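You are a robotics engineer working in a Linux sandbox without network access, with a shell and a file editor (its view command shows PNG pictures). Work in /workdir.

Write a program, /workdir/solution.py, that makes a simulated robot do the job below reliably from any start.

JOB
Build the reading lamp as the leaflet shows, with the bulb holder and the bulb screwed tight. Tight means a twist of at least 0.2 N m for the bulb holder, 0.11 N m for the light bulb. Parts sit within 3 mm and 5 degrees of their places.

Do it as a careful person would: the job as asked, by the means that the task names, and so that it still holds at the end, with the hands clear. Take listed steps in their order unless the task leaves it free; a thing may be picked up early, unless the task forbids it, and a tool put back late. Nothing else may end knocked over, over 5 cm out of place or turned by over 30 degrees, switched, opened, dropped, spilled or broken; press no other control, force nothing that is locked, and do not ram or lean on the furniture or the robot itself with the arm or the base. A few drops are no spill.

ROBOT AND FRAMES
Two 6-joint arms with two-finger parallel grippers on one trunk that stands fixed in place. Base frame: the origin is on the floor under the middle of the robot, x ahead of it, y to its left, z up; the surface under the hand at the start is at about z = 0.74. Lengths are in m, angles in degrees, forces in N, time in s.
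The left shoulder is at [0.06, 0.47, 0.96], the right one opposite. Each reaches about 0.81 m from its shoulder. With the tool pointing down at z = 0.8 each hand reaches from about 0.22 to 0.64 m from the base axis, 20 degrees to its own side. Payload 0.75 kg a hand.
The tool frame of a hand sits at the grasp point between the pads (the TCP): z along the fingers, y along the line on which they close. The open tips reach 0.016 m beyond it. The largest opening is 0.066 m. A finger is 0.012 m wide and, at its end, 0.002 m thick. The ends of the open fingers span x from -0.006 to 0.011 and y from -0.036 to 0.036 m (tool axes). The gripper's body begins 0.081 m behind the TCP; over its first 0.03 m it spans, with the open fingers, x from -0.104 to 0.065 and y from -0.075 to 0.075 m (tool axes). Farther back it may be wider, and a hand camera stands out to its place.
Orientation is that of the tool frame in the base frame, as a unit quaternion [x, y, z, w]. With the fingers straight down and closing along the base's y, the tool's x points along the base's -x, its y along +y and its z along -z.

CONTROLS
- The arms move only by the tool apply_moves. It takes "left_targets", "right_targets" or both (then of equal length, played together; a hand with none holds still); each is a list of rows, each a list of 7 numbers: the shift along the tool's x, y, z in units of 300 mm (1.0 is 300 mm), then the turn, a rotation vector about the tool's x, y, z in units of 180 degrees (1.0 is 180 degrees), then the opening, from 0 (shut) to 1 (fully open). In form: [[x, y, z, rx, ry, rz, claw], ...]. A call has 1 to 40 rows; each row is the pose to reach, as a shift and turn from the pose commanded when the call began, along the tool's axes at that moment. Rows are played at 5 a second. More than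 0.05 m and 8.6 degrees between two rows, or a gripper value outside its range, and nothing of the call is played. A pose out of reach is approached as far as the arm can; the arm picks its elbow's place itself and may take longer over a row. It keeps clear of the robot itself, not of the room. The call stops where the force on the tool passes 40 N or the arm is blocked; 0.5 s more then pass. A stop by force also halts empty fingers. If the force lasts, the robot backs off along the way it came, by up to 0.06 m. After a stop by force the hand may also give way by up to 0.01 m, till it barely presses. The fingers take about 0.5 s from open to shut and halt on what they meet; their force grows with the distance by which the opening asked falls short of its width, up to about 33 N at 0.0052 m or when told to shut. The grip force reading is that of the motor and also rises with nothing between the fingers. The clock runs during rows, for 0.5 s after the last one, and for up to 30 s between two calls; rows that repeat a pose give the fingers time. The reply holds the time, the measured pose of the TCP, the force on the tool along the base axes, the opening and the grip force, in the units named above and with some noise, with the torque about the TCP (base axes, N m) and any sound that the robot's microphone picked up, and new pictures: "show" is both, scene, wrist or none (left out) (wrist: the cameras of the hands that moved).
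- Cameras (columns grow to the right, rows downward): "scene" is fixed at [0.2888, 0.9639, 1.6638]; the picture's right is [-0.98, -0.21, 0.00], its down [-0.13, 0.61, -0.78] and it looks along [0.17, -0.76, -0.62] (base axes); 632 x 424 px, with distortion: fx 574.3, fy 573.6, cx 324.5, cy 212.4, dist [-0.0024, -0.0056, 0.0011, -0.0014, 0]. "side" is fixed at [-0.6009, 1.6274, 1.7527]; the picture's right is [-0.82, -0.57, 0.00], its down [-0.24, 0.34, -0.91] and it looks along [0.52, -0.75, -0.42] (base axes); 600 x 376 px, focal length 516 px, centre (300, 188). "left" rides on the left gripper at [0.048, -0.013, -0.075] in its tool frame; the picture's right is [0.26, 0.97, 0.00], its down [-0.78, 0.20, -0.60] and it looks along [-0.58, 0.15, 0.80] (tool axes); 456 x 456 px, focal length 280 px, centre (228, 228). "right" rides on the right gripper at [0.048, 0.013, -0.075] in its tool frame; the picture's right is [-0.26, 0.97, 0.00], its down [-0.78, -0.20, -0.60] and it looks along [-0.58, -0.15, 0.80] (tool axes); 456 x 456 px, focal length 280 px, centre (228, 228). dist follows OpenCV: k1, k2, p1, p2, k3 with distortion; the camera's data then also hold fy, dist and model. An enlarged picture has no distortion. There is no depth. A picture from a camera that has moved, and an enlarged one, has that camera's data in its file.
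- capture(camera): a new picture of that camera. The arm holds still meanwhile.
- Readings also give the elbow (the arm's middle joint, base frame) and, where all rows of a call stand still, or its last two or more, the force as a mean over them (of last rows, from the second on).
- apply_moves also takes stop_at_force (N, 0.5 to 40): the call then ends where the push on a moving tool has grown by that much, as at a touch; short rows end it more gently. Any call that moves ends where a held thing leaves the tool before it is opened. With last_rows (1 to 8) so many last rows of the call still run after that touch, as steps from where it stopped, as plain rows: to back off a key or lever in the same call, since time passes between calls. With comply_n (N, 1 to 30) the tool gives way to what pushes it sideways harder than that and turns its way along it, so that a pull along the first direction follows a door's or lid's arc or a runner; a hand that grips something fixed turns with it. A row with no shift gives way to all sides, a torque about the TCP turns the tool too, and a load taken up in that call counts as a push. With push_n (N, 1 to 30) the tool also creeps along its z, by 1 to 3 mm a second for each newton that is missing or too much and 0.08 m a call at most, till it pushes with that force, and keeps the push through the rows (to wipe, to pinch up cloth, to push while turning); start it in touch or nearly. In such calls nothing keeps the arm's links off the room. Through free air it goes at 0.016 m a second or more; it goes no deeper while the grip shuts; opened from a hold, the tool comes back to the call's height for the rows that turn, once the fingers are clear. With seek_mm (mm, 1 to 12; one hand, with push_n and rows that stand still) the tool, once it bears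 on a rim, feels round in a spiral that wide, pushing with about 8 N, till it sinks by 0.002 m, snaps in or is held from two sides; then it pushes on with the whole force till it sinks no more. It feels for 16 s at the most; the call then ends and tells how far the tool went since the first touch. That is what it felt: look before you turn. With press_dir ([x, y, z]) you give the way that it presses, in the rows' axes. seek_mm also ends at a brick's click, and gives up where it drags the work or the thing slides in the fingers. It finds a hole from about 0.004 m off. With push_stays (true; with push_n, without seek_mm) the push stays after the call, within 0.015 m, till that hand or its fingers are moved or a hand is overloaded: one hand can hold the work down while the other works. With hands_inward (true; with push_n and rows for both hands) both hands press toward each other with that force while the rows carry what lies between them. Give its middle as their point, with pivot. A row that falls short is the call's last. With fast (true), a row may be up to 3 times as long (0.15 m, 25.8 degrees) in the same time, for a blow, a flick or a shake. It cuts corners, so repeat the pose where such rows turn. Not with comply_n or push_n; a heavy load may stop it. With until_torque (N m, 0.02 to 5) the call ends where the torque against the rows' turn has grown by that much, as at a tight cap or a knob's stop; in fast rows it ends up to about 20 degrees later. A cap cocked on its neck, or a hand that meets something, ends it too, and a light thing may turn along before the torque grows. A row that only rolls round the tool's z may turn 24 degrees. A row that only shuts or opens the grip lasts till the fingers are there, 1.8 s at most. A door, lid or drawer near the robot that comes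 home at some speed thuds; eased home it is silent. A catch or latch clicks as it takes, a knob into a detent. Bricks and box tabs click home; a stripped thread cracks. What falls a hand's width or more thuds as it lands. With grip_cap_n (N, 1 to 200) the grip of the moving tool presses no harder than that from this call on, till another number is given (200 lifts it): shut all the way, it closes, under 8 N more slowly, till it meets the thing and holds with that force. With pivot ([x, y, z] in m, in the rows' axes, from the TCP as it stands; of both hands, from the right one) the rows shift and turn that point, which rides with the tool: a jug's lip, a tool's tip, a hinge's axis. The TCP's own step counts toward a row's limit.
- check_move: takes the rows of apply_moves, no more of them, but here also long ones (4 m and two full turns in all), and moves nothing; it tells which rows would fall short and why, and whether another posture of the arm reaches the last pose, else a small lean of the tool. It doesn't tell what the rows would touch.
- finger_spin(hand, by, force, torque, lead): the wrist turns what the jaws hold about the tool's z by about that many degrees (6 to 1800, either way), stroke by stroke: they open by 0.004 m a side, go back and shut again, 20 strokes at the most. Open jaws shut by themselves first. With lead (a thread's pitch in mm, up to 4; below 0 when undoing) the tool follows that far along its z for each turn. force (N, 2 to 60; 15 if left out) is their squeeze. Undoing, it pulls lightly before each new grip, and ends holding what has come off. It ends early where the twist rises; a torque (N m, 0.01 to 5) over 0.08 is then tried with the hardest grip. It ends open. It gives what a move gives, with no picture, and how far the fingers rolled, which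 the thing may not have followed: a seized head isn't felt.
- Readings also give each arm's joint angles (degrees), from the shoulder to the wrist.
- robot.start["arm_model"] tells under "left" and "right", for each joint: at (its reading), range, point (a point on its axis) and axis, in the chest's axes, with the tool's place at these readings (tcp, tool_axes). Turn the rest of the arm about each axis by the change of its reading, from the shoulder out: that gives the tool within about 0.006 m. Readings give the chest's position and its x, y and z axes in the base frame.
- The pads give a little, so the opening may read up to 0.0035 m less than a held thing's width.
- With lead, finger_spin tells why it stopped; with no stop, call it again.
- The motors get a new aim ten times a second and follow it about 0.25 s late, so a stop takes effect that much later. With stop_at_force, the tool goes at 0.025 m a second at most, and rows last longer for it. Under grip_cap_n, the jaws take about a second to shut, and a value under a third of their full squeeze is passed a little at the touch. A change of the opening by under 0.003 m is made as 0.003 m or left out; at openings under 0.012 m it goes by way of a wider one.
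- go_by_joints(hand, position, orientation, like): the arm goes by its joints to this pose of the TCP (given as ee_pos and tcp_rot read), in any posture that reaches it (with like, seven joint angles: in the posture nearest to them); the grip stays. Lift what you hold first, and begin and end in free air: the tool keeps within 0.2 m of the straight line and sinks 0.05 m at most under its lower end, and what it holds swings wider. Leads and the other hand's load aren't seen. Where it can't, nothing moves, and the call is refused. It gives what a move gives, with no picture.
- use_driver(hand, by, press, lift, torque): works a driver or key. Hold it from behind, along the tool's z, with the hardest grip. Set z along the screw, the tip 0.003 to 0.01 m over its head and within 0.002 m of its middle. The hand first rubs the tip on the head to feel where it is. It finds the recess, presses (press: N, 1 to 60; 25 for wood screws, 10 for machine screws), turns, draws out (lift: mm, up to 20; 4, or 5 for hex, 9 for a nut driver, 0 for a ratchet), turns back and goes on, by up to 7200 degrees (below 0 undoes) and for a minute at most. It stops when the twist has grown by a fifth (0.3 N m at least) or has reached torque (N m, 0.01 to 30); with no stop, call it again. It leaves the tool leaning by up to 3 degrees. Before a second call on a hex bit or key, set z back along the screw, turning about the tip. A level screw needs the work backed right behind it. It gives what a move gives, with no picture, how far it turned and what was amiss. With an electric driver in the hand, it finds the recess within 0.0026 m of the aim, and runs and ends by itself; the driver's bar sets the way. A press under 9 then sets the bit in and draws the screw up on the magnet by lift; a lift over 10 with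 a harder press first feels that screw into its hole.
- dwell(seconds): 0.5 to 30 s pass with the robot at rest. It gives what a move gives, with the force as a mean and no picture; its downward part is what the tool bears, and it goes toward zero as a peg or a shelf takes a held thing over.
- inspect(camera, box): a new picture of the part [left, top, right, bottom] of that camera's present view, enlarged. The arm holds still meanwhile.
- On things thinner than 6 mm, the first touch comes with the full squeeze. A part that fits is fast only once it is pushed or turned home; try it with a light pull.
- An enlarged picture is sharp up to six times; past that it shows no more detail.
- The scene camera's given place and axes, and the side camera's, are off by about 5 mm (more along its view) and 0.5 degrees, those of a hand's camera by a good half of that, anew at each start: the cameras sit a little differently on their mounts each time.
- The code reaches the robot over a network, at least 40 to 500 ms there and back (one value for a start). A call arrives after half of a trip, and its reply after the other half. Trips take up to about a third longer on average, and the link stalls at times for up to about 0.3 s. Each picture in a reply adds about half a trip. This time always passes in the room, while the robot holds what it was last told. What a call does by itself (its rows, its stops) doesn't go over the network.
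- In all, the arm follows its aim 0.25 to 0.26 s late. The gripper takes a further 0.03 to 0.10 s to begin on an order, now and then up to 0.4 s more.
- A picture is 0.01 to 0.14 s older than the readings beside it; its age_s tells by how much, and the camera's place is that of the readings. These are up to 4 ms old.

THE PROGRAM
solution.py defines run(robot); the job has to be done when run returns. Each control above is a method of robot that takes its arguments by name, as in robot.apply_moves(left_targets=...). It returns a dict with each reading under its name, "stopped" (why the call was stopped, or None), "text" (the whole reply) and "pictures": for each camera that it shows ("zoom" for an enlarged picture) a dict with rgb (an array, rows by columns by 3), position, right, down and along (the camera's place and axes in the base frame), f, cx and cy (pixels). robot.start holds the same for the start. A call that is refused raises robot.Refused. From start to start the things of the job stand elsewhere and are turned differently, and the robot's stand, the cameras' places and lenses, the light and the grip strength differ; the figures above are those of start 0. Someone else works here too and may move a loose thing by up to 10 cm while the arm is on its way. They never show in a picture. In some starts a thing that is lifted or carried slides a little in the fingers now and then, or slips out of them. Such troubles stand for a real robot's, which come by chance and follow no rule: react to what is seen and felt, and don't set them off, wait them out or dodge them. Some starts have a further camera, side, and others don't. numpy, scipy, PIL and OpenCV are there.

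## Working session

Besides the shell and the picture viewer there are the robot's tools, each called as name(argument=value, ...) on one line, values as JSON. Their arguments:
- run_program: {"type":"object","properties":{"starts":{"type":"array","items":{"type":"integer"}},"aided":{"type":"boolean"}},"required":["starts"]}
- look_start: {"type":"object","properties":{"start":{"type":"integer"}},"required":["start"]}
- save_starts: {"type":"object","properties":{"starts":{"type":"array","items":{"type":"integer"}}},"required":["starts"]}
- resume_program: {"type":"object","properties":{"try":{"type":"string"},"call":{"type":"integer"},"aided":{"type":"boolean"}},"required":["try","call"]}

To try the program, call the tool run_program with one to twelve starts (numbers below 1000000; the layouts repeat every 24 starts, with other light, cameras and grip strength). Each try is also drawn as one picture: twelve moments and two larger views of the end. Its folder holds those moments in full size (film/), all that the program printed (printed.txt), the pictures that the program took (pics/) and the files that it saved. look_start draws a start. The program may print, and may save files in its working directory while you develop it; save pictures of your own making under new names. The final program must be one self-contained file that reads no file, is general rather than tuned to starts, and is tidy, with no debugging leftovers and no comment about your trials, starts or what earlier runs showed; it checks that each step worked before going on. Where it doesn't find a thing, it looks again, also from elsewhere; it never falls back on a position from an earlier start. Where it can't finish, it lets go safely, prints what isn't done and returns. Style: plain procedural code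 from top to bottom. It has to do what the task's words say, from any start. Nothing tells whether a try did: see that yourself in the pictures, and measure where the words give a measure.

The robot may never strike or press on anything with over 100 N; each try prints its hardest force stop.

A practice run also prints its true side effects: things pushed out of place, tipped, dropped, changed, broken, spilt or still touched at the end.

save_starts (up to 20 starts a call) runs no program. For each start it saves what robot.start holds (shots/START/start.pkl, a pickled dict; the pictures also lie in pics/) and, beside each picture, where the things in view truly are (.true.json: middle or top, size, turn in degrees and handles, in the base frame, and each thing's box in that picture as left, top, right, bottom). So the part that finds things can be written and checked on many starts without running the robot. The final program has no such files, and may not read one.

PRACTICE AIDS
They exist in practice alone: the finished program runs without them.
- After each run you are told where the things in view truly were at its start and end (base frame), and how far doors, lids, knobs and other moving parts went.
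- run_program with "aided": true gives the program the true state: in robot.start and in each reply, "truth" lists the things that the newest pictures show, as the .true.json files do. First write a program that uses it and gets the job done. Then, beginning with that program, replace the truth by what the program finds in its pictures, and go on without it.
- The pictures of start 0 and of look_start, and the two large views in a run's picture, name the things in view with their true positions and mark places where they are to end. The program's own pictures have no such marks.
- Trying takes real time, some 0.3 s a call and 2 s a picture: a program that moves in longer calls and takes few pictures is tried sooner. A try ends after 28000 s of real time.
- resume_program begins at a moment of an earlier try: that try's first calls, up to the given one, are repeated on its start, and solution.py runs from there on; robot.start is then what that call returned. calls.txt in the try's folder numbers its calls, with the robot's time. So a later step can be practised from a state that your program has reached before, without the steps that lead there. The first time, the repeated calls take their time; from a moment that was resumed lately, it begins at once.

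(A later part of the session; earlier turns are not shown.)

```bash
cd /workdir; cat src/10_kin.py src/35_search.py src/40_calib.py
```

```text
# ---------------------------------------------------------------- kinematics

def unit(v):
    return np.asarray(v, float) / np.linalg.norm(v)


def turned(rotvec):
    return cv2.Rodrigues(np.asarray(rotvec, float))[0]


def turn_of(R):
    return Rotation.from_matrix(R).as_rotvec()


def attitude(azimuth, tilt, roll=0.0):
    """Tool axes with the fingers leaning from straight down toward an azimuth (degrees)."""
    return Rotation.from_euler("ZYZ", [azimuth, 180 - tilt, roll], degrees=True).as_matrix()


def load_arm(start, hand):
    model, real = start["arm_model"][hand], [0, 1, 3, 4, 5, 6]
    chest = np.array(start["chest position"])
    tcp = np.array(model["tcp"]) + chest
    axes = Rotation.from_matrix(np.array(model["tool_axes"]).T).as_matrix()
    camera = start["pictures"][hand]
    return {
        "real": real, "at": np.radians(model["at"])[real], "range": np.radians(model["range"])[real],
        "axis": [unit(model["axis"][j]) for j in real], "point": np.array(model["point"])[real] + chest,
        "tcp": tcp, "axes": axes,
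        "camera_at": axes.T @ (camera["position"] - tcp), "camera_axes": axes.T @ camera_axes(camera),
        "lens": (camera["rgb"].shape[0], camera["f"]), "tint": np.zeros(3, np.float32),
        "errors": np.zeros(ERRORS), "mount": (np.zeros(6), np.eye(6) * 1e5), "opening": 1.0,
        "command": (np.array(start[hand + "_ee_pos"]), Rotation.from_quat(start[hand + "_tcp_rot"]).as_matrix()),
        "held": None, "taken_at": None, "moments": [],
    }


def camera_axes(picture):
    return Rotation.from_matrix(np.array([picture["right"], picture["down"], picture["along"]]).T).as_matrix()


def chain(hand, q):
    """Tool position and axes, joint axes and joint points at the joint angles q."""
    arm = state[hand]
    R, shift, axes, points = np.eye(3), np.zeros(3), [], []
    for axis, point, angle in zip(arm["axis"], arm["point"], q - arm["at"]):
        axes.append(R @ axis)
        points.append(R @ point + shift)
        R = R @ turned(axis * angle)
        shift = points[-1] - R @ point
    return R @ arm["tcp"] + shift, R @ arm["axes"], np.array(axes), np.array(points)


def solve_joints(hand, p, R, q):
    """Joint angles near q that put the tool at p, R."""
    q = np.array(q, float)
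    for _ in range(80):
        at, axes_now, axes, points = chain(hand, q)
        miss = np.r_[p - at, turn_of(R @ axes_now.T)]
        if np.abs(miss).max() < 1e-6:
            break
        J = np.vstack([np.cross(axes, at - points).T, axes.T])
        step = np.linalg.solve(J.T @ J + 1e-6 * np.eye(6), J.T @ miss)
        q += step * min(1.0, 0.3 / np.abs(step).max())
    return q


def true_tool(hand, q, errors=None):
    """Where the tool really is when the joints read q."""
    errors = state[hand]["errors"] if errors is None else errors
    p, R = chain(hand, q + errors[:6])[:2]
    return p + R @ errors[12:], R


def true_joints(hand, p, R, q):
    """The joint readings near q at which the tool really is at p, R."""
    errors = state[hand]["errors"]
    return solve_joints(hand, p - R @ errors[12:], R, q + errors[:6]) - errors[:6]


def true_camera(hand, q, errors=None):
    arm = state[hand]
    errors = arm["errors"] if errors is None else errors
    p, R = true_tool(hand, q, errors)
    return p + R @ (arm["camera_at"] + errors[6:9]), R @ turned(errors[9:12]) @ arm["camera_axes"]


# ---------------------------------------------------------------- taking pictures and searching them

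def look(hand):
    reply = call("capture", camera=hand)
    return make_view(hand, reply["pictures"][hand], state["reading"])


def look_closely(hand, points):
    """An enlarged picture that takes in the points."""
    size, f = state[hand]["lens"]
    eye, axes = true_camera(hand, joints(hand))
    pixels = project({"eye": eye, "axes": axes, "f": f, "centre": np.full(2, size / 2)}, np.asarray(points))
    low, high = np.clip(pixels.min(0), 0, size), np.clip(pixels.max(0), 0, size)
    half = np.clip((high - low).max() / 2 + 4, size / 10, size / 2)
    middle = np.clip((low + high) / 2, half, size - half)
    reply = call("inspect", camera=hand, box=[int(round(x)) for x in np.r_[middle - half, middle + half]])
    return make_view(hand, reply["pictures"]["zoom"], state["reading"])


def around(part, margin):
    """Points on a cylinder that encloses the part with a margin."""
    r, angle = radius(part["kind"]) + margin, np.linspace(0, 2 * np.pi, 12, endpoint=False)
    local = [[r * math.cos(a), r * math.sin(a), z] for a in angle for z in (-margin / 2, height(part["kind"]) + margin / 2)]
    return part["p"] + np.array(local) @ part["R"].T


def edge_field(view, shrink):
    """Strength and doubled direction of the edges, other than the fingers', in the picture shrunk by a factor."""
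    cache = view.setdefault("fields", {})
    if shrink not in cache:
        image = cv2.GaussianBlur(view["image"], (0, 0), 0.5 * shrink)
        level = cv2.GaussianBlur(image, (0, 0), 2 * shrink) + 25
        gx, gy = (cv2.Sobel(image, cv2.CV_32F, *way) * (shrink / 8) / level for way in ((1, 0), (0, 1)))
        power = (gx * gx + gy * gy).sum(2) + 0.05 ** 2
        field = np.dstack([(gx * gx - gy * gy).sum(2) / power, 2 * (gx * gy).sum(2) / power])
        for side in (1, -1):
            corners = view["tool"][0] + finger_corners(side, view["opening"], 1.2 * MM) @ view["tool"][1].T
            cv2.fillConvexPoly(field, cv2.convexHull(project(view, corners).astype(np.int32)), 0)
        cache[shrink] = cv2.GaussianBlur(field, (0, 0), 0.6 * shrink)
    return cache[shrink]


def hues(image):
    r, g, b = np.moveaxis(np.log(image + 3), -1, 0)
    return np.stack([r - g, g - b, g], -1)


def measure_tint(views):
    """The colour of the table in these pictures: the median of their brighter pixels."""
    pixels = hues(np.concatenate([view["image"][::8, ::8].reshape(-1, 3) for view in views]))
    return np.median(pixels[pixels[:, 2] > np.percentile(pixels[:, 2], 60)], 0)


def colour_field(view, kind):
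    """How well each pixel's colour suits the part's material (0 to 1)."""
    cache = view.setdefault("fields", {})
    material = MATERIAL[kind]
    if material not in cache:
        values = hues(view["image"]) - state[view["hand"]]["tint"]
        boxes = np.array(COLOUR[material], np.float32)
        beyond = [np.maximum(np.maximum(box[:, 0] - values, values - box[:, 1]), 0) for box in boxes]
        cache[material] = np.max([1 / (1 + ((gap / np.float32([0.04, 0.07, 0.12])) ** 2).sum(2)) for gap in beyond], 0)
    return cache[material]


def match(view, part, shifts, others=()):
    """How well the part, moved by each of the shifts, matches the picture's edges and colours, and how much of it shows."""
    kind = part["kind"]
    depth = (middle_of(part) - view["eye"]) @ view["axes"][:, 2]
    if depth < 0.04 or not in_frame(view, project(view, middle_of(part)), -30):
        return np.zeros(len(shifts)), 0.0
    spacing = max(radius(kind) / 7, 2 * MM)
    others = [other for other in others if np.linalg.norm((other["p"] - part["p"])[:2]) < 0.15]
    points, pixels, normals, visible = outline([part], view, others, spacing)
    shown = visible.sum() / len(outline([part], view, (), spacing)[0] if others else points)
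    if shown < 0.4:
        return np.zeros(len(shifts)), 0.0
    rim = ConvexHull(pixels).vertices
    low, high = points[rim].min(0), points[rim].max(0)
    middle = (low + high) / 2 if kind != "rod" else points[rim] * UP + part["p"] * (1 - UP)
    inside = np.vstack([(middle + (points[rim] - middle) * share)[visible[rim]] for share in (0.45, 0.8)])
    outside = (middle + (points[rim] - middle) * 1.3)[visible[rim]]
    if len(outside) < 3:
        return np.zeros(len(shifts)), 0.0
    field = edge_field(view, max(1, round(min(radius(kind), 30 * MM) * view["f"] / depth / 13)))
    doubled = np.c_[normals[:, 0] ** 2 - normals[:, 1] ** 2, 2 * normals[:, 0] * normals[:, 1]][visible]
    pixels = project(view, points[visible] + shifts[:, None])
    score = np.maximum(((sample(field, pixels) * doubled).sum(2) * in_frame(view, pixels)).mean(1), 0)
    score *= 0.15 + 0.85 * sample(colour_field(view, kind), project(view, inside + shifts[:, None])).mean(1)
    if MATERIAL[kind] in ("brass", "cherry", "green"):
        score *= 1 - 0.8 * sample(colour_field(view, kind), project(view, outside + shifts[:, None])).mean(1)
    return score, shown


def best_match(views, body, half, others=()):
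    """The best place for a body of parts within a square of this half width, and its mean score in the views."""
    pitch = min(max(radius(body[0]["kind"]) / 12, 1.8 * MM), 3 * MM)
    line = np.linspace(-half, half, 2 * math.ceil(half / pitch) + 1)
    shifts = np.stack(np.meshgrid(line, line, [0.0]), -1).reshape(-1, 3)
    matches = [match(view, part, shifts, without([*body, *others], part)) for view in views for part in body]
    scores = sum(score * shown for score, shown in matches) / max(sum(shown for _, shown in matches), 0.3 + 0.4 * len(matches))
    return float(scores.max()), [thing(part["kind"], part["p"] + shifts[scores.argmax()], part["R"]) for part in body]


def tiles_around(centre, within):
    """Middles and half width of squares that cover the work area within a distance of the centre."""
    tile = 0.05
    count = math.ceil(within / tile - 0.5)
    steps = [np.array([dx, dy, 0]) * tile for dx in range(-count, count + 1) for dy in range(-count, count + 1)]
    places = [centre + step for step in steps if np.linalg.norm(step) < within + tile * 0.71]
    return [p for p in places if (WORK_AREA[0] < p[:2]).all() and (p[:2] < WORK_AREA[1]).all()], min(tile / 2, within)


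def search(views, kind, centre, within, others=(), count=1, fallen=False):
    """The best places for a part within a distance of the centre, upright or also fallen over: a list of (score, part)."""
    places, half = tiles_around(centre, within)
    poses = [pose for p in places for pose in (resting_poses(kind, p, 40) if fallen else [thing(kind, p)])]
    best = []
    for score, (part,) in sorted((best_match(views, [pose], half, others) for pose in poses), key=lambda entry: -entry[0]):
        if len(best) < count and score > 0 and not any(overlap(part, other) for other in [*others, *(entry[1] for entry in best)]):
            best.append((score, part))
    return best


def search_foot(view, centre, within):
    """The best place and turn for the foot with the lowest of the parts on it."""
    places, half = tiles_around(centre, within)
    matches = (best_match([view], [thing(kind, p + UP * seat, turned(UP * yaw)) for kind, seat in state["built"][:5]], half)
               for p in places for yaw in np.radians(np.arange(0, 90, 7.5)))
    return max(matches, key=lambda entry: entry[0])[1][0]


def overlap(part, other):
    """Whether the two would stand in each other, rather than beside or above each other."""
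    apart, kinds = middle_of(part) - middle_of(other), (part["kind"], other["kind"])
    return np.linalg.norm(apart[:2]) < 0.75 * sum(map(radius, kinds)) and abs(apart[2]) < 0.42 * sum(map(height, kinds))


def resting(kind):
    """The height of a part's underside as it is laid out."""
    return TABLE if kind in ("rod", "slab") else TRAY + 4 * MM if kind == "bulb" else TRAY


def grounds(p):
    """The heights on which a part near p may have come to rest: a tray's, or that of the foot's slab."""
    beyond = np.abs((p - state["foot"]["p"]) @ state["foot"]["R"])[:2].max() - radius("slab")
    return [ground for ground, there in ((TRAY, beyond > -0.03), (TABLE + height("slab"), beyond < 0.03)) if there]


def resting_poses(kind, p, step):
    """The ways in which a part may have come to rest over p: upright, or leaning or fallen over toward any side."""
    poses = [thing(kind, np.r_[p[:2], resting(kind)])]
    for tilt in (LEANING, *FALLEN.get(kind, ())):
        for azimuth in range(0, 360, step):
            part = thing(kind, np.zeros(3), Rotation.from_euler("ZY", [azimuth, tilt], degrees=True).as_matrix())
            lowest = (section(kind) @ part["R"][2, [0, 2]]).min()
            poses.append(thing(kind, np.r_[p[:2] - middle_of(part)[:2], TRAY - 2 * MM - lowest], part["R"]))
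    return [thing(kind, pose["p"] + UP * (ground - TRAY), pose["R"]) for ground in grounds(p) for pose in poses]


def upright(part):
    return part["R"][2, 2] > 0.999


def lying(part):
    return part["R"][2, 2] < 0.8


def identify(views, kinds, centre, within, known=()):
    """Find the parts of these kinds, the clearest first, and no two in one place."""
    candidates = [entry for kind in sorted(set(kinds)) for entry in search(views, kind, np.r_[centre[:2], resting(kind)], within, known, 4)]
    parts = []
    for score, part in sorted(candidates, key=lambda entry: -entry[0]):
        wanted = [other["kind"] for other in parts].count(part["kind"]) < kinds.count(part["kind"])
        if score > 0.3 and wanted and not any(overlap(part, other) for other in parts):
            parts.append(part)
    return parts


# ---------------------------------------------------------------- calibration

def measure_mount(hand, views):
    """The camera's mounting error as told by the open fingers' edges, and its information matrix."""
    arm = state[hand]
    grey = np.median([view["image"].mean(2, keepdims=True) for view in views], 0)
    view = {"f": views[0]["f"], "centre": views[0]["centre"], "image": 60 * np.log(grey + 8)}
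    points, ahead = [], []
    for side in (1, -1):
        corners = finger_corners(side, views[0]["opening"])
        for a, b, first, last in FINGER_EDGES:
            for line, lead in ((points, 0), (ahead, 0.01)):
                line.extend(corners[a] + (corners[b] - corners[a]) * (np.linspace(first, last, 16)[:, None] + lead))

    def pixels_at(mount, line):
        placed = {**view, "eye": arm["camera_at"] + mount[:3], "axes": turned(mount[3:]) @ arm["camera_axes"]}
        return project(placed, np.array(line))

    mount, spread = np.zeros(6), np.array([3 * MM, 3 * MM, 4 * MM, 0.005, 0.005, 0.005])
    for reach in (24, 16, 10, 6, 3, 2, 2):
        pixels = pixels_at(mount, points)
        normals = (pixels_at(mount, ahead) - pixels)[:, ::-1] * [1, -1]
        normals /= np.linalg.norm(normals, axis=1)[:, None]
        miss, clear = find_edges(view, pixels, normals, reach)
        J = np.stack([((pixels_at(mount + 1e-6 * e, points) - pixels) * normals).sum(1) / 1e-6 for e in np.eye(6)], 1)
        w = (clear > 0.02) / (1 + (2 * miss / reach) ** 2) / max(reach / 2, 2) ** 2
        information = (J.T * w) @ J + np.diag(spread ** -2)
        mount += np.linalg.solve(information, (J.T * w) @ miss - mount / spread ** 2)
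    return mount, information


def adjust():
    """Find the joint offsets, the cameras' mounts and the parts' places that best explain all sightings."""
    sightings, noise = state["sightings"], 0.0015
    if len(sightings) < 6:
        raise Trouble("too few parts are seen")
    views = {id(view): view for view, _, _ in sightings}
    parts = list({id(part): part for _, part, _ in sightings}.values())
    index = {id(part): i for i, part in enumerate(parts)}
    middles = np.array([middle_of(part) for part in parts])

    def misses(x):
        errors = dict(zip(HANDS, x[:2 * ERRORS].reshape(2, -1)))
        cameras = {key: true_camera(view["hand"], view["q"], errors[view["hand"]]) for key, view in views.items()}
        places = middles + x[2 * ERRORS:].reshape(-1, 3)
        local = np.array([(places[index[id(part)]] - cameras[id(view)][0]) @ cameras[id(view)][1] for view, part, _ in sightings])
        return (local[:, :2] / local[:, 2:] - [ray for _, _, ray in sightings]) / noise

    x = np.r_[state["left"]["errors"], state["right"]["errors"], np.zeros(middles.size)]
    expected = np.concatenate([np.r_[np.zeros(6), state[hand]["mount"][0], np.zeros(3)] for hand in HANDS] + [np.zeros(middles.size)])
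    offsets, gripper = np.diag(np.radians([2, 0.7, 0.7, 3, 2, 3]) ** -2), np.eye(3) / (1.2 * MM) ** 2
    prior = block_diag(*[block_diag(offsets, state[hand]["mount"][1], gripper) for hand in HANDS],
                       *[np.diag(np.array([0.1, 0.1, 0.5 * MM]) ** -2)] * len(parts))
    for soft in (30, 10, 4, 2, 1.5, 1.5):
        now = misses(x)
        J = np.stack([(misses(x + 1e-6 * e) - now).ravel() / 1e-6 for e in np.eye(len(x))], 1)
        w = np.repeat(1 / (1 + (now ** 2).sum(1) / soft ** 2), 2)
        x = x - np.linalg.solve((J.T * w) @ J + prior, (J.T * w) @ now.ravel() + prior @ (x - expected))
    for hand, errors in zip(HANDS, x[:2 * ERRORS].reshape(2, -1)):
        state[hand]["errors"] = errors
    for part, shift in zip(parts, x[2 * ERRORS:].reshape(-1, 3)):
        part["p"][:2] += shift[:2]
    for view in views.values():
        placed_view(view)
    return np.linalg.norm(misses(x), axis=1) * noise


def sight(view, parts, others, reaches):
    """The direction in which the view shows the middle of the first of these parts, which are about there, or None."""
    points, _, _, visible = outline(parts, view, others)
    if len(points) < 20 or visible.mean() < 0.75:
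        return None
    fitted, share = fit_outline(parts, [view], [0.01, 0.01, 0.01, 1e-5, 1e-5, 0.03], reaches, others)
    local = (middle_of(fitted[0]) - view["eye"]) @ view["axes"]
    return local[:2] / local[2] if share > 0.3 else None


def calibrate(hand, views, parts):
    """Calibrate an arm from views of the parts, and correct the parts' places."""
    arm, earlier = state[hand], [entry for entry in state["sightings"] if entry[0]["hand"] != hand]
    arm["mount"] = measure_mount(hand, views)
    arm["errors"][6:12] = arm["mount"][0]
    rough = [(view, part, sight(view, [found], [], (4 * MM, 2 * MM))) for view in map(placed_view, views) for part in parts
             for score, found in search([view], part["kind"], part["p"], 0.06) if score > 0.25]
    state["sightings"] = earlier + [entry for entry in rough if entry[2] is not None]
    adjust()
    for reaches in ((4 * MM, 2 * MM, MM), (2 * MM, MM)):
        fine = [(view, part, sight(view, [part], without(parts, part), reaches)) for view in map(placed_view, views) for part in parts]
        state["sightings"] = earlier + [entry for entry in fine if entry[2] is not None]
        misses = adjust()[len(earlier):]
    if len(misses) < 12 or np.median(misses) > 0.004:
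        raise Trouble(f"the {hand} arm's pictures do not agree with each other")
    note(hand, np.percentile(misses * 280, [50, 90]), np.degrees(arm["errors"][:6]).round(2), arm["errors"][6:], len(parts))
```

```bash
cd /workdir; cat src/45_travel.py src/50_survey.py; cat dev/job.py
```

```text
# ---------------------------------------------------------------- keeping clear

def lamp():
    """The parts of the lamp as it stands now."""
    foot = state["foot"]
    return [thing(kind, foot["p"] + foot["R"][:, 2] * seat, foot["R"]) for kind, seat in state["built"]] if foot else []


def steps_left():
    return STEPS[len(state["built"]) - 2:]


def unconfirmed():
    """The next part, in a list, if it is neither in a hand nor known to lie loose, and so may be on the lamp."""
    kinds = [kind for kind, _ in steps_left()]
    at_large = Counter(kinds) - Counter(part["kind"] for part in state["loose"] + [state[hand]["held"] for hand in HANDS] if part)
    return [thing(kind, on_axis(seat * MM)) for kind, seat in steps_left()[:1] if state["foot"] and kind in at_large]


def obstacles():
    return state["loose"] + lamp() + unconfirmed()


def on_axis(level):
    return state["foot"]["p"] + state["foot"]["R"][:, 2] * level


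def level_of(part):
    """The height of a part's underside along the lamp."""
    return (part["p"] - state["foot"]["p"]) @ state["foot"]["R"][:, 2]


def clearance(p, R, width, parts, held=None):
    """The least distance between the gripper at this pose, with what it holds, and the parts, the table or the walls."""
    fingers = [a + (b - a) * share for side in (1, -1) for corners in [finger_corners(side, width)]
               for a, b in zip(corners[:4], corners[4:]) for share in np.linspace(0, 1.35, 12)]
    body = [(x, y, -0.081) for x in np.linspace(-0.104, 0.065, 18) for y in np.linspace(-0.075, 0.075, 16)]
    body += [(x, y, -0.15) for x in (-0.14, -0.04, 0.065) for y in (-0.075, 0.075)]
    camera = [(x, y, -0.07) for x in (0.03, 0.05, 0.07) for y in (-0.03, -0.01, 0.01, 0.03)]
    points = p + np.vstack([fingers, body, camera, around(held, 0) if held else np.zeros((0, 3))]) @ R.T
    least = min(points[:, 2].min() - TABLE, *(np.maximum(low - points[:, :2], points[:, :2] - high).max(1).min() for low, high in WALLS))
    for part in parts:
        local = (points - part["p"]) @ part["R"]
        aside = np.linalg.norm(local[:, :2], np.inf if part["kind"] == "slab" else 2, axis=1) - radius(part["kind"])
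        above = np.maximum(local[:, 2] - height(part["kind"]), -local[:, 2])
        least = min(least, (np.hypot(np.maximum(aside, 0), np.maximum(above, 0)) + np.minimum(np.maximum(aside, above), 0)).min())
    return least


def way_is_clear(hand, stops):
    """Whether the hand passes everything no closer than it begins or ends, when it goes through these postures."""
    parts = obstacles()
    room = [clearance(*true_tool(hand, a + (b - a) * share), opening(hand), parts, state[hand]["held"])
            for a, b in zip(stops, stops[1:]) for share in np.linspace(0, 1, 25)]
    return min(room) > min(0.03, *(gap - 0.3 * abs(gap) for gap in (room[0], room[-1])))


def high_above(hand, q, share=1.0):
    """A posture well above everything, on the same bearing as q and at most this share as far out."""
    p, R = true_tool(hand, q)
    shoulder = state[hand]["point"][1] * (1 - UP)
    for reach in share * np.array([1, 0.9, 0.8, 0.7, 0.6]):
        high = posture(hand, shoulder + (p * (1 - UP) - shoulder) * reach + UP * max(p[2], 1.12), R)
        if high is not None:
            return high
    return q


def route(hand, end):
    """The postures that lead to this one through free air, by way of higher and nearer ones where need be; or None."""
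    start = joints(hand)
    (up, over), drawn_in = ([high_above(hand, q, share) for q in (start, end)] for share in (1.0, 0.7))
    ways = ([end], [up, end], [over, end], [up, over, end], [*drawn_in, end], [up, *drawn_in, over, end])
    return next((stops for stops in ways if way_is_clear(hand, [start, *stops])), None)


def travel(hand, end):
    stops = route(hand, end)
    if stops is None:
        raise Trouble(f"the {hand} hand has no clear way")
    for q in stops:
        swing_to(hand, q)
    call("dwell", seconds=0.5)  # pictures lag the readings, so let the arm come to rest


def jump(hand, p, R):
    end = posture(hand, p, R)
    if end is None:
        raise Trouble(f"the {hand} hand cannot reach {np.round(p, 3)}")
    travel(hand, end)


def rise(hand, level):
    """Lift the tool to this height, drawing it toward the shoulder where it would be out of reach."""
    at, R = tool(hand)
    for pull in np.arange(0, 0.2, 0.02):
        high = at * (1 - UP) + UP * level - heading(bearing(hand, at)) * pull
        if level > at[2] and posture(hand, high, R) is not None:
            return glide(hand, high, step=0.02)


def side_of(hand):
    return 1 if hand == "left" else -1


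def park(hand):
    p = np.array([0.3, 0.38 * side_of(hand), 1.08])
    jump(hand, p, attitude(bearing(hand, p), 10))


# ---------------------------------------------------------------- finding things

# Where a hand looks from: swing and tilt of the tool, its roll (degrees) and the camera's distance.
VANTAGES = [(0, 0, 0, 0.36), (0, 8, 75, 0.28), (50, 30, 100, 0.27), (0, 35, 160, 0.27), (0, 25, 0, 0.3),
            (-35, 25, -90, 0.27), (0, 8, -75, 0.28), (0, 0, 0, 0.26)]
LAMP_VANTAGES = [(0, 35, 120, 0.33), (0, 25, 0, 0.33), (-25, 35, -100, 0.33), (25, 45, 60, 0.36)]


def aim(hand, target, vantage):
    """Point the hand's camera at the target from a vantage; False where the arm cannot."""
    arm, (swing, tilt, roll, distance) = state[hand], vantage
    R = attitude(bearing(hand, target) + swing, tilt, roll)
    p = target - R @ (distance * arm["camera_axes"] @ unit([0, -0.32, 1]) + arm["camera_at"])
    q = posture(hand, p, R)
    if q is None or p[2] < 0.91 or clearance(p, R, FULL_OPEN, obstacles()) < 0.03 or route(hand, q) is None:
        return False
    travel(hand, q)
    return True


def loose_parts(hand):
    return [part for part in state["loose"] if part["kind"] in KINDS[hand]]


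def middle_of_side(hand):
    """Where the hand's parts lie, or the middle of its half of the work area if none is known."""
    places = [part["p"] for part in loose_parts(hand)] or [[0.53, 0.3 * side_of(hand), TABLE]]
    return np.r_[np.mean(places, 0)[:2], TABLE + 0.03]


def survey(hand):
    """Find the parts on the hand's side, calibrate the arm on them, and tell them apart by all the views together."""
    views, elsewhere = [], [part for part in state["loose"] if part["kind"] not in KINDS[hand]]
    state["loose"], state[hand]["errors"] = list(elsewhere), np.zeros(ERRORS)
    for vantage in VANTAGES:
        if aim(hand, middle_of_side(hand), vantage):
            views.append(look(hand))
            state[hand]["tint"] = measure_tint(views)
            missing = list((Counter(KINDS[hand]) - Counter(part["kind"] for part in state["loose"])).elements())
            state["loose"] += identify(views[-1:], missing, middle_of_side(hand), 0.3, state["loose"])
    if len(views) < 3:
        raise Trouble(f"the {hand} hand cannot look over its parts")
    calibrate(hand, views, loose_parts(hand))
    state["loose"] = elsewhere + identify(views, KINDS[hand], middle_of_side(hand), 0.2, elsewhere)
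    calibrate(hand, views, loose_parts(hand))


def follow_loose(view, centre):
    """Check the hand's loose parts against a view, and find those that were moved; gives all that are accounted for."""
    seen, missing = [], []
    for part in loose_parts(view["hand"]):
        score, _ = best_match([view], [part], 4 * MM, without(state["loose"], part))
        if score > 0:
            (seen if score > 0.3 else missing).append(part)
    known = [part for part in state["loose"] if not any(part is other for other in missing)]
    for found in identify([view], [part["kind"] for part in missing], centre, 0.27, known + lamp()):
        part = min((part for part in missing if part["kind"] == found["kind"]), key=lambda part: np.linalg.norm(part["p"] - found["p"]))
        note("found", part["kind"], part["p"], found["p"], fit_loose(found, [view], 4 * MM, known)[0])
        if fit_loose(found, [view], 4 * MM, known)[0] > 0.42:
            part.update(found)
            seen, missing = seen + [part], without(missing, part)
    return seen


def fit_loose(part, views, half, others):
    """Fit a loose part within a square of this half width; gives how well the views bear it out (0 to 1), and the part."""
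    lean, first = (1e-5, []) if upright(part) else (0.2, [8, 6, 4])
    _, found = best_match(views, [part], half, others)
    found, share = fit_outline(found, views, [4 * MM] * 3 + [lean] * 3, np.array(first + [4, 2.5, 1.5, 1, 0.6]) * MM, others)
    return (share + best_match(views, found, 0, others)[0]) / 2, found[0]


def right_way_round(hand, holder):
    """Look at the ends of a lying holder, and turn it about if its dark, wide socket is where its narrow bore should be."""
    axis, middle, evidence = holder["R"][:, 2], middle_of(holder), 0.0
    for sign in (1, -1):
        swing = math.degrees(math.atan2(-sign * axis[1], -sign * axis[0])) - bearing(hand, middle)
        if any(aim(hand, middle, (swing, tilt, 0, 0.28)) for tilt in (25, 12, 0)):
            view = look_closely(hand, around(holder, 0.012))
            (seen,), share = fit_outline([holder], [view], [3 * MM] * 3 + [0.02] * 3, np.array([3, 2, 1, 0.6]) * MM, lamp())
            across = np.array([-6, 6, -10, 10])[:, None] * MM * unit(np.cross(axis, UP))
            end = middle_of(seen) + sign * axis * height("holder") / 2
            inner, outer = sample(view["image"], project(view, end + across)).reshape(2, -1).mean(1) + 3
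            evidence += sign * share * np.clip(math.log(outer / inner) - 0.3, -0.3, 0.3)
            note("end", sign, share, inner, outer, evidence)
    return holder if evidence >= 0 else moved(holder, middle, np.zeros(3), UP * np.pi)


def study(hand, kind, p, others):
    """Look closely at a place from two sides; gives the part in the pose that it has there, or None."""
    views = []
    for vantage in VANTAGES[::-1]:
        if len(views) < 2 and aim(hand, p, vantage):
            views.append(look_closely(hand, around(thing(kind, p - UP * height(kind) / 2), 0.045)))
    fits = [fit_loose(pose, views, 0.025, others) for pose in resting_poses(kind, p, 20) if views]
    note("studied", kind, [(round(a, 2), b["R"][:, 2].round(2)) for a, b in sorted(fits, key=lambda fit: -fit[0])[:4]], fits and fits[0][0])
    quality, found = max(fits, key=lambda fit: fit[0] + 0.04 * upright(fit[1]), default=(0, None))
    if quality < 0.42:
        return None
    return right_way_round(hand, found) if kind == "holder" and lying(found) else found


def find(hand, part, after_mishap):
    """Look for a loose part, however it may lie, from one place after another; tells whether it was found."""
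    beside_lamp = on_axis(0) + [0.1, 0.1 * side_of(hand), 0]
    for vantage in VANTAGES:
        for centre in [np.r_[p[:2], TABLE + 0.03] for p in (part["p"], middle_of_side(hand), beside_lamp)]:
            if not aim(hand, centre, vantage):
                continue
            view = look(hand)
            if any(each is part for each in follow_loose(view, centre)) and not after_mishap:
                return True
            others = without(state["loose"], part) + lamp()
            guesses = search([view], part["kind"], centre, 0.2, others, 5, fallen=True)
            fits = [fit_loose(guess, [view], 4 * MM, others) for score, guess in guesses if score > 0.2]
            for quality, guess in sorted(fits, key=lambda fit: -fit[0]):
                note("lost", quality, middle_of(guess), guess["R"][:, 2])
                found = study(hand, part["kind"], middle_of(guess), others) if quality > 0.38 else None
                if found:
                    part.update(found)
                    return True
    return False


def refit_lamp(views, others=(), reaches=(5, 3, 2, 1, 0.6)):
    """Correct the lamp's place by the views, if they show it; gives the share of its outline that they show."""
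    before, top = state["foot"], state["built"][-1][1]
    state["foot"] = thing("rod", on_axis(top) - UP * top, turned(UP * turn_of(before["R"])[2]))
    parts, share = fit_outline(lamp()[::-1], views, [8 * MM, 8 * MM, 3 * MM, 0.006, 0.006, 0.05], np.array(reaches) * MM, others)
    state["foot"] = parts[-1] if share > 0.3 else before
    return share


def spot_lamp(view, others=()):
    """Correct the lamp's place by one view, starting from where it was seen and from the best match close by."""
    fits = []
    for foot in (state["foot"], best_match([view], lamp(), 0.016, others)[1][0]):
        before, state["foot"] = state["foot"], foot
        fits.append((refit_lamp([view], others, (8, 5, 3, 2, 1, 0.6)), state["foot"]))
        state["foot"] = before
    share, foot = max(fits, key=lambda fit: fit[0])
    note("lamp", [fit[0] for fit in fits], foot["p"] - before["p"])
    if share < 0.42:
        raise Trouble("the lamp is no longer where it was seen")
    state["foot"] = foot


def find_lamp(hand, centre, within):
    """Find the lamp, as far as it is built, in two views that agree on its place; gives these views."""
    earlier = None
    for vantage in LAMP_VANTAGES * 2:
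        if not aim(hand, np.r_[centre[:2], TABLE + 0.07 + state["built"][-1][1] / 3], vantage):
            continue
        view, before = look(hand), state["foot"]
        state["foot"] = search_foot(view, np.r_[centre[:2], TABLE], within)
        if refit_lamp([view], unconfirmed(), (12, 8, 5, 3, 2)) < 0.45:
            note("lamp not found")
            state["foot"], within = before, min(max(within + 0.04, 0.15), 0.23)
            continue
        note("lamp found", state["foot"]["p"])
        if earlier and np.linalg.norm(state["foot"]["p"] - centre) < 0.015 and refit_lamp([earlier, view], unconfirmed()) > 0.45:
            return [earlier, view]
        earlier, centre, within = view, state["foot"]["p"], 0.025
    raise Trouble("the foot cannot be found")


def seen_on_lamp(views, kind, seat):
    """The part as the views show it on the lamp, at its seat or higher up; None if they do not."""
    if refit_lamp(views, [thing(kind, on_axis(seat))]) < 0.4:
        return None
    part = thing(kind, on_axis(seat), state["foot"]["R"])
    lifts = np.arange(0, max(height("rod") - seat, 0.024), 1.5 * MM)[:, None] * part["R"][:, 2]
    part["p"] += lifts[sum(match(view, part, lifts, lamp())[0] for view in views).argmax()]
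    aside, lean = (2 * MM, 0.04) if kind in ("sleeve", "shade") else (0.4 * MM, 0.01)
    (part,), share = fit_outline([part], views, [aside, aside, 2 * MM, lean, lean, 1e-5], np.array([4, 2.5, 1.5, 1, 0.6]) * MM, lamp())
    note("on lamp", kind, share, part["p"] - on_axis(seat), np.degrees(part["R"][:2, 2] - state["foot"]["R"][:2, 2]))
    return part if share > 0.42 else None


def in_place(part, seat):
    """Whether the part is down in its seat, which centres it, and not caught on a rim."""
    if part is None:
        return False
    off = (part["p"] - on_axis(seat)) @ state["foot"]["R"]
    return np.abs(off).max() < 5 * MM and part["R"][:, 2] @ state["foot"]["R"][:, 2] > math.cos(math.radians(4))
_back_off=back_off
def back_off(hand):
    kind=steps_left()[0][0] if steps_left() else 'shade'
    note('MISHAP',kind,'held' if state[hand]['held'] else 'empty',opening(hand),tool(hand)[0],'t',state['reading']['t'])
    _back_off(hand)
    if 'truth' in state['robot'].start: tell(kind,'rod')
_run=run
def run(robot):
    try:
        if 'SAVED' in globals():
            dev_begin(robot); state.setdefault('twist',{}); state.setdefault('at_work','left')
            for h in HANDS: state[h].setdefault('moments',[]); state[h].setdefault('taken_at',None)
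            try: build(); print('The lamp is built.')
            except Trouble as e: print('TROUBLE',e)
        else:
            state['reading']=dict(robot.start); _rec('start',robot.start,{}); LOG[0]['start']=dict(robot.start)
            _run(robot)
    except Exception: traceback.print_exc()
    finally:
        dump()
```

```bash
cd /workdir/dev && python3 final.py && cd .. && python3 -m py_compile solution.py && rm -rf src_v10 && cp -r src src_v10 && cp solution.py final_v10.py && grep -n "open(\|truth\|pickle\|time\.\|import " solution.py
```

```text
unused top: set()
unused in screw_on {'_seat'}
lines 1749 longest 141
7:import math
8:from collections import Counter
10:import cv2
11:import numpy as np
12:from scipy.linalg import block_diag
13:from scipy.spatial import ConvexHull
14:from scipy.spatial.transform import Rotation
```

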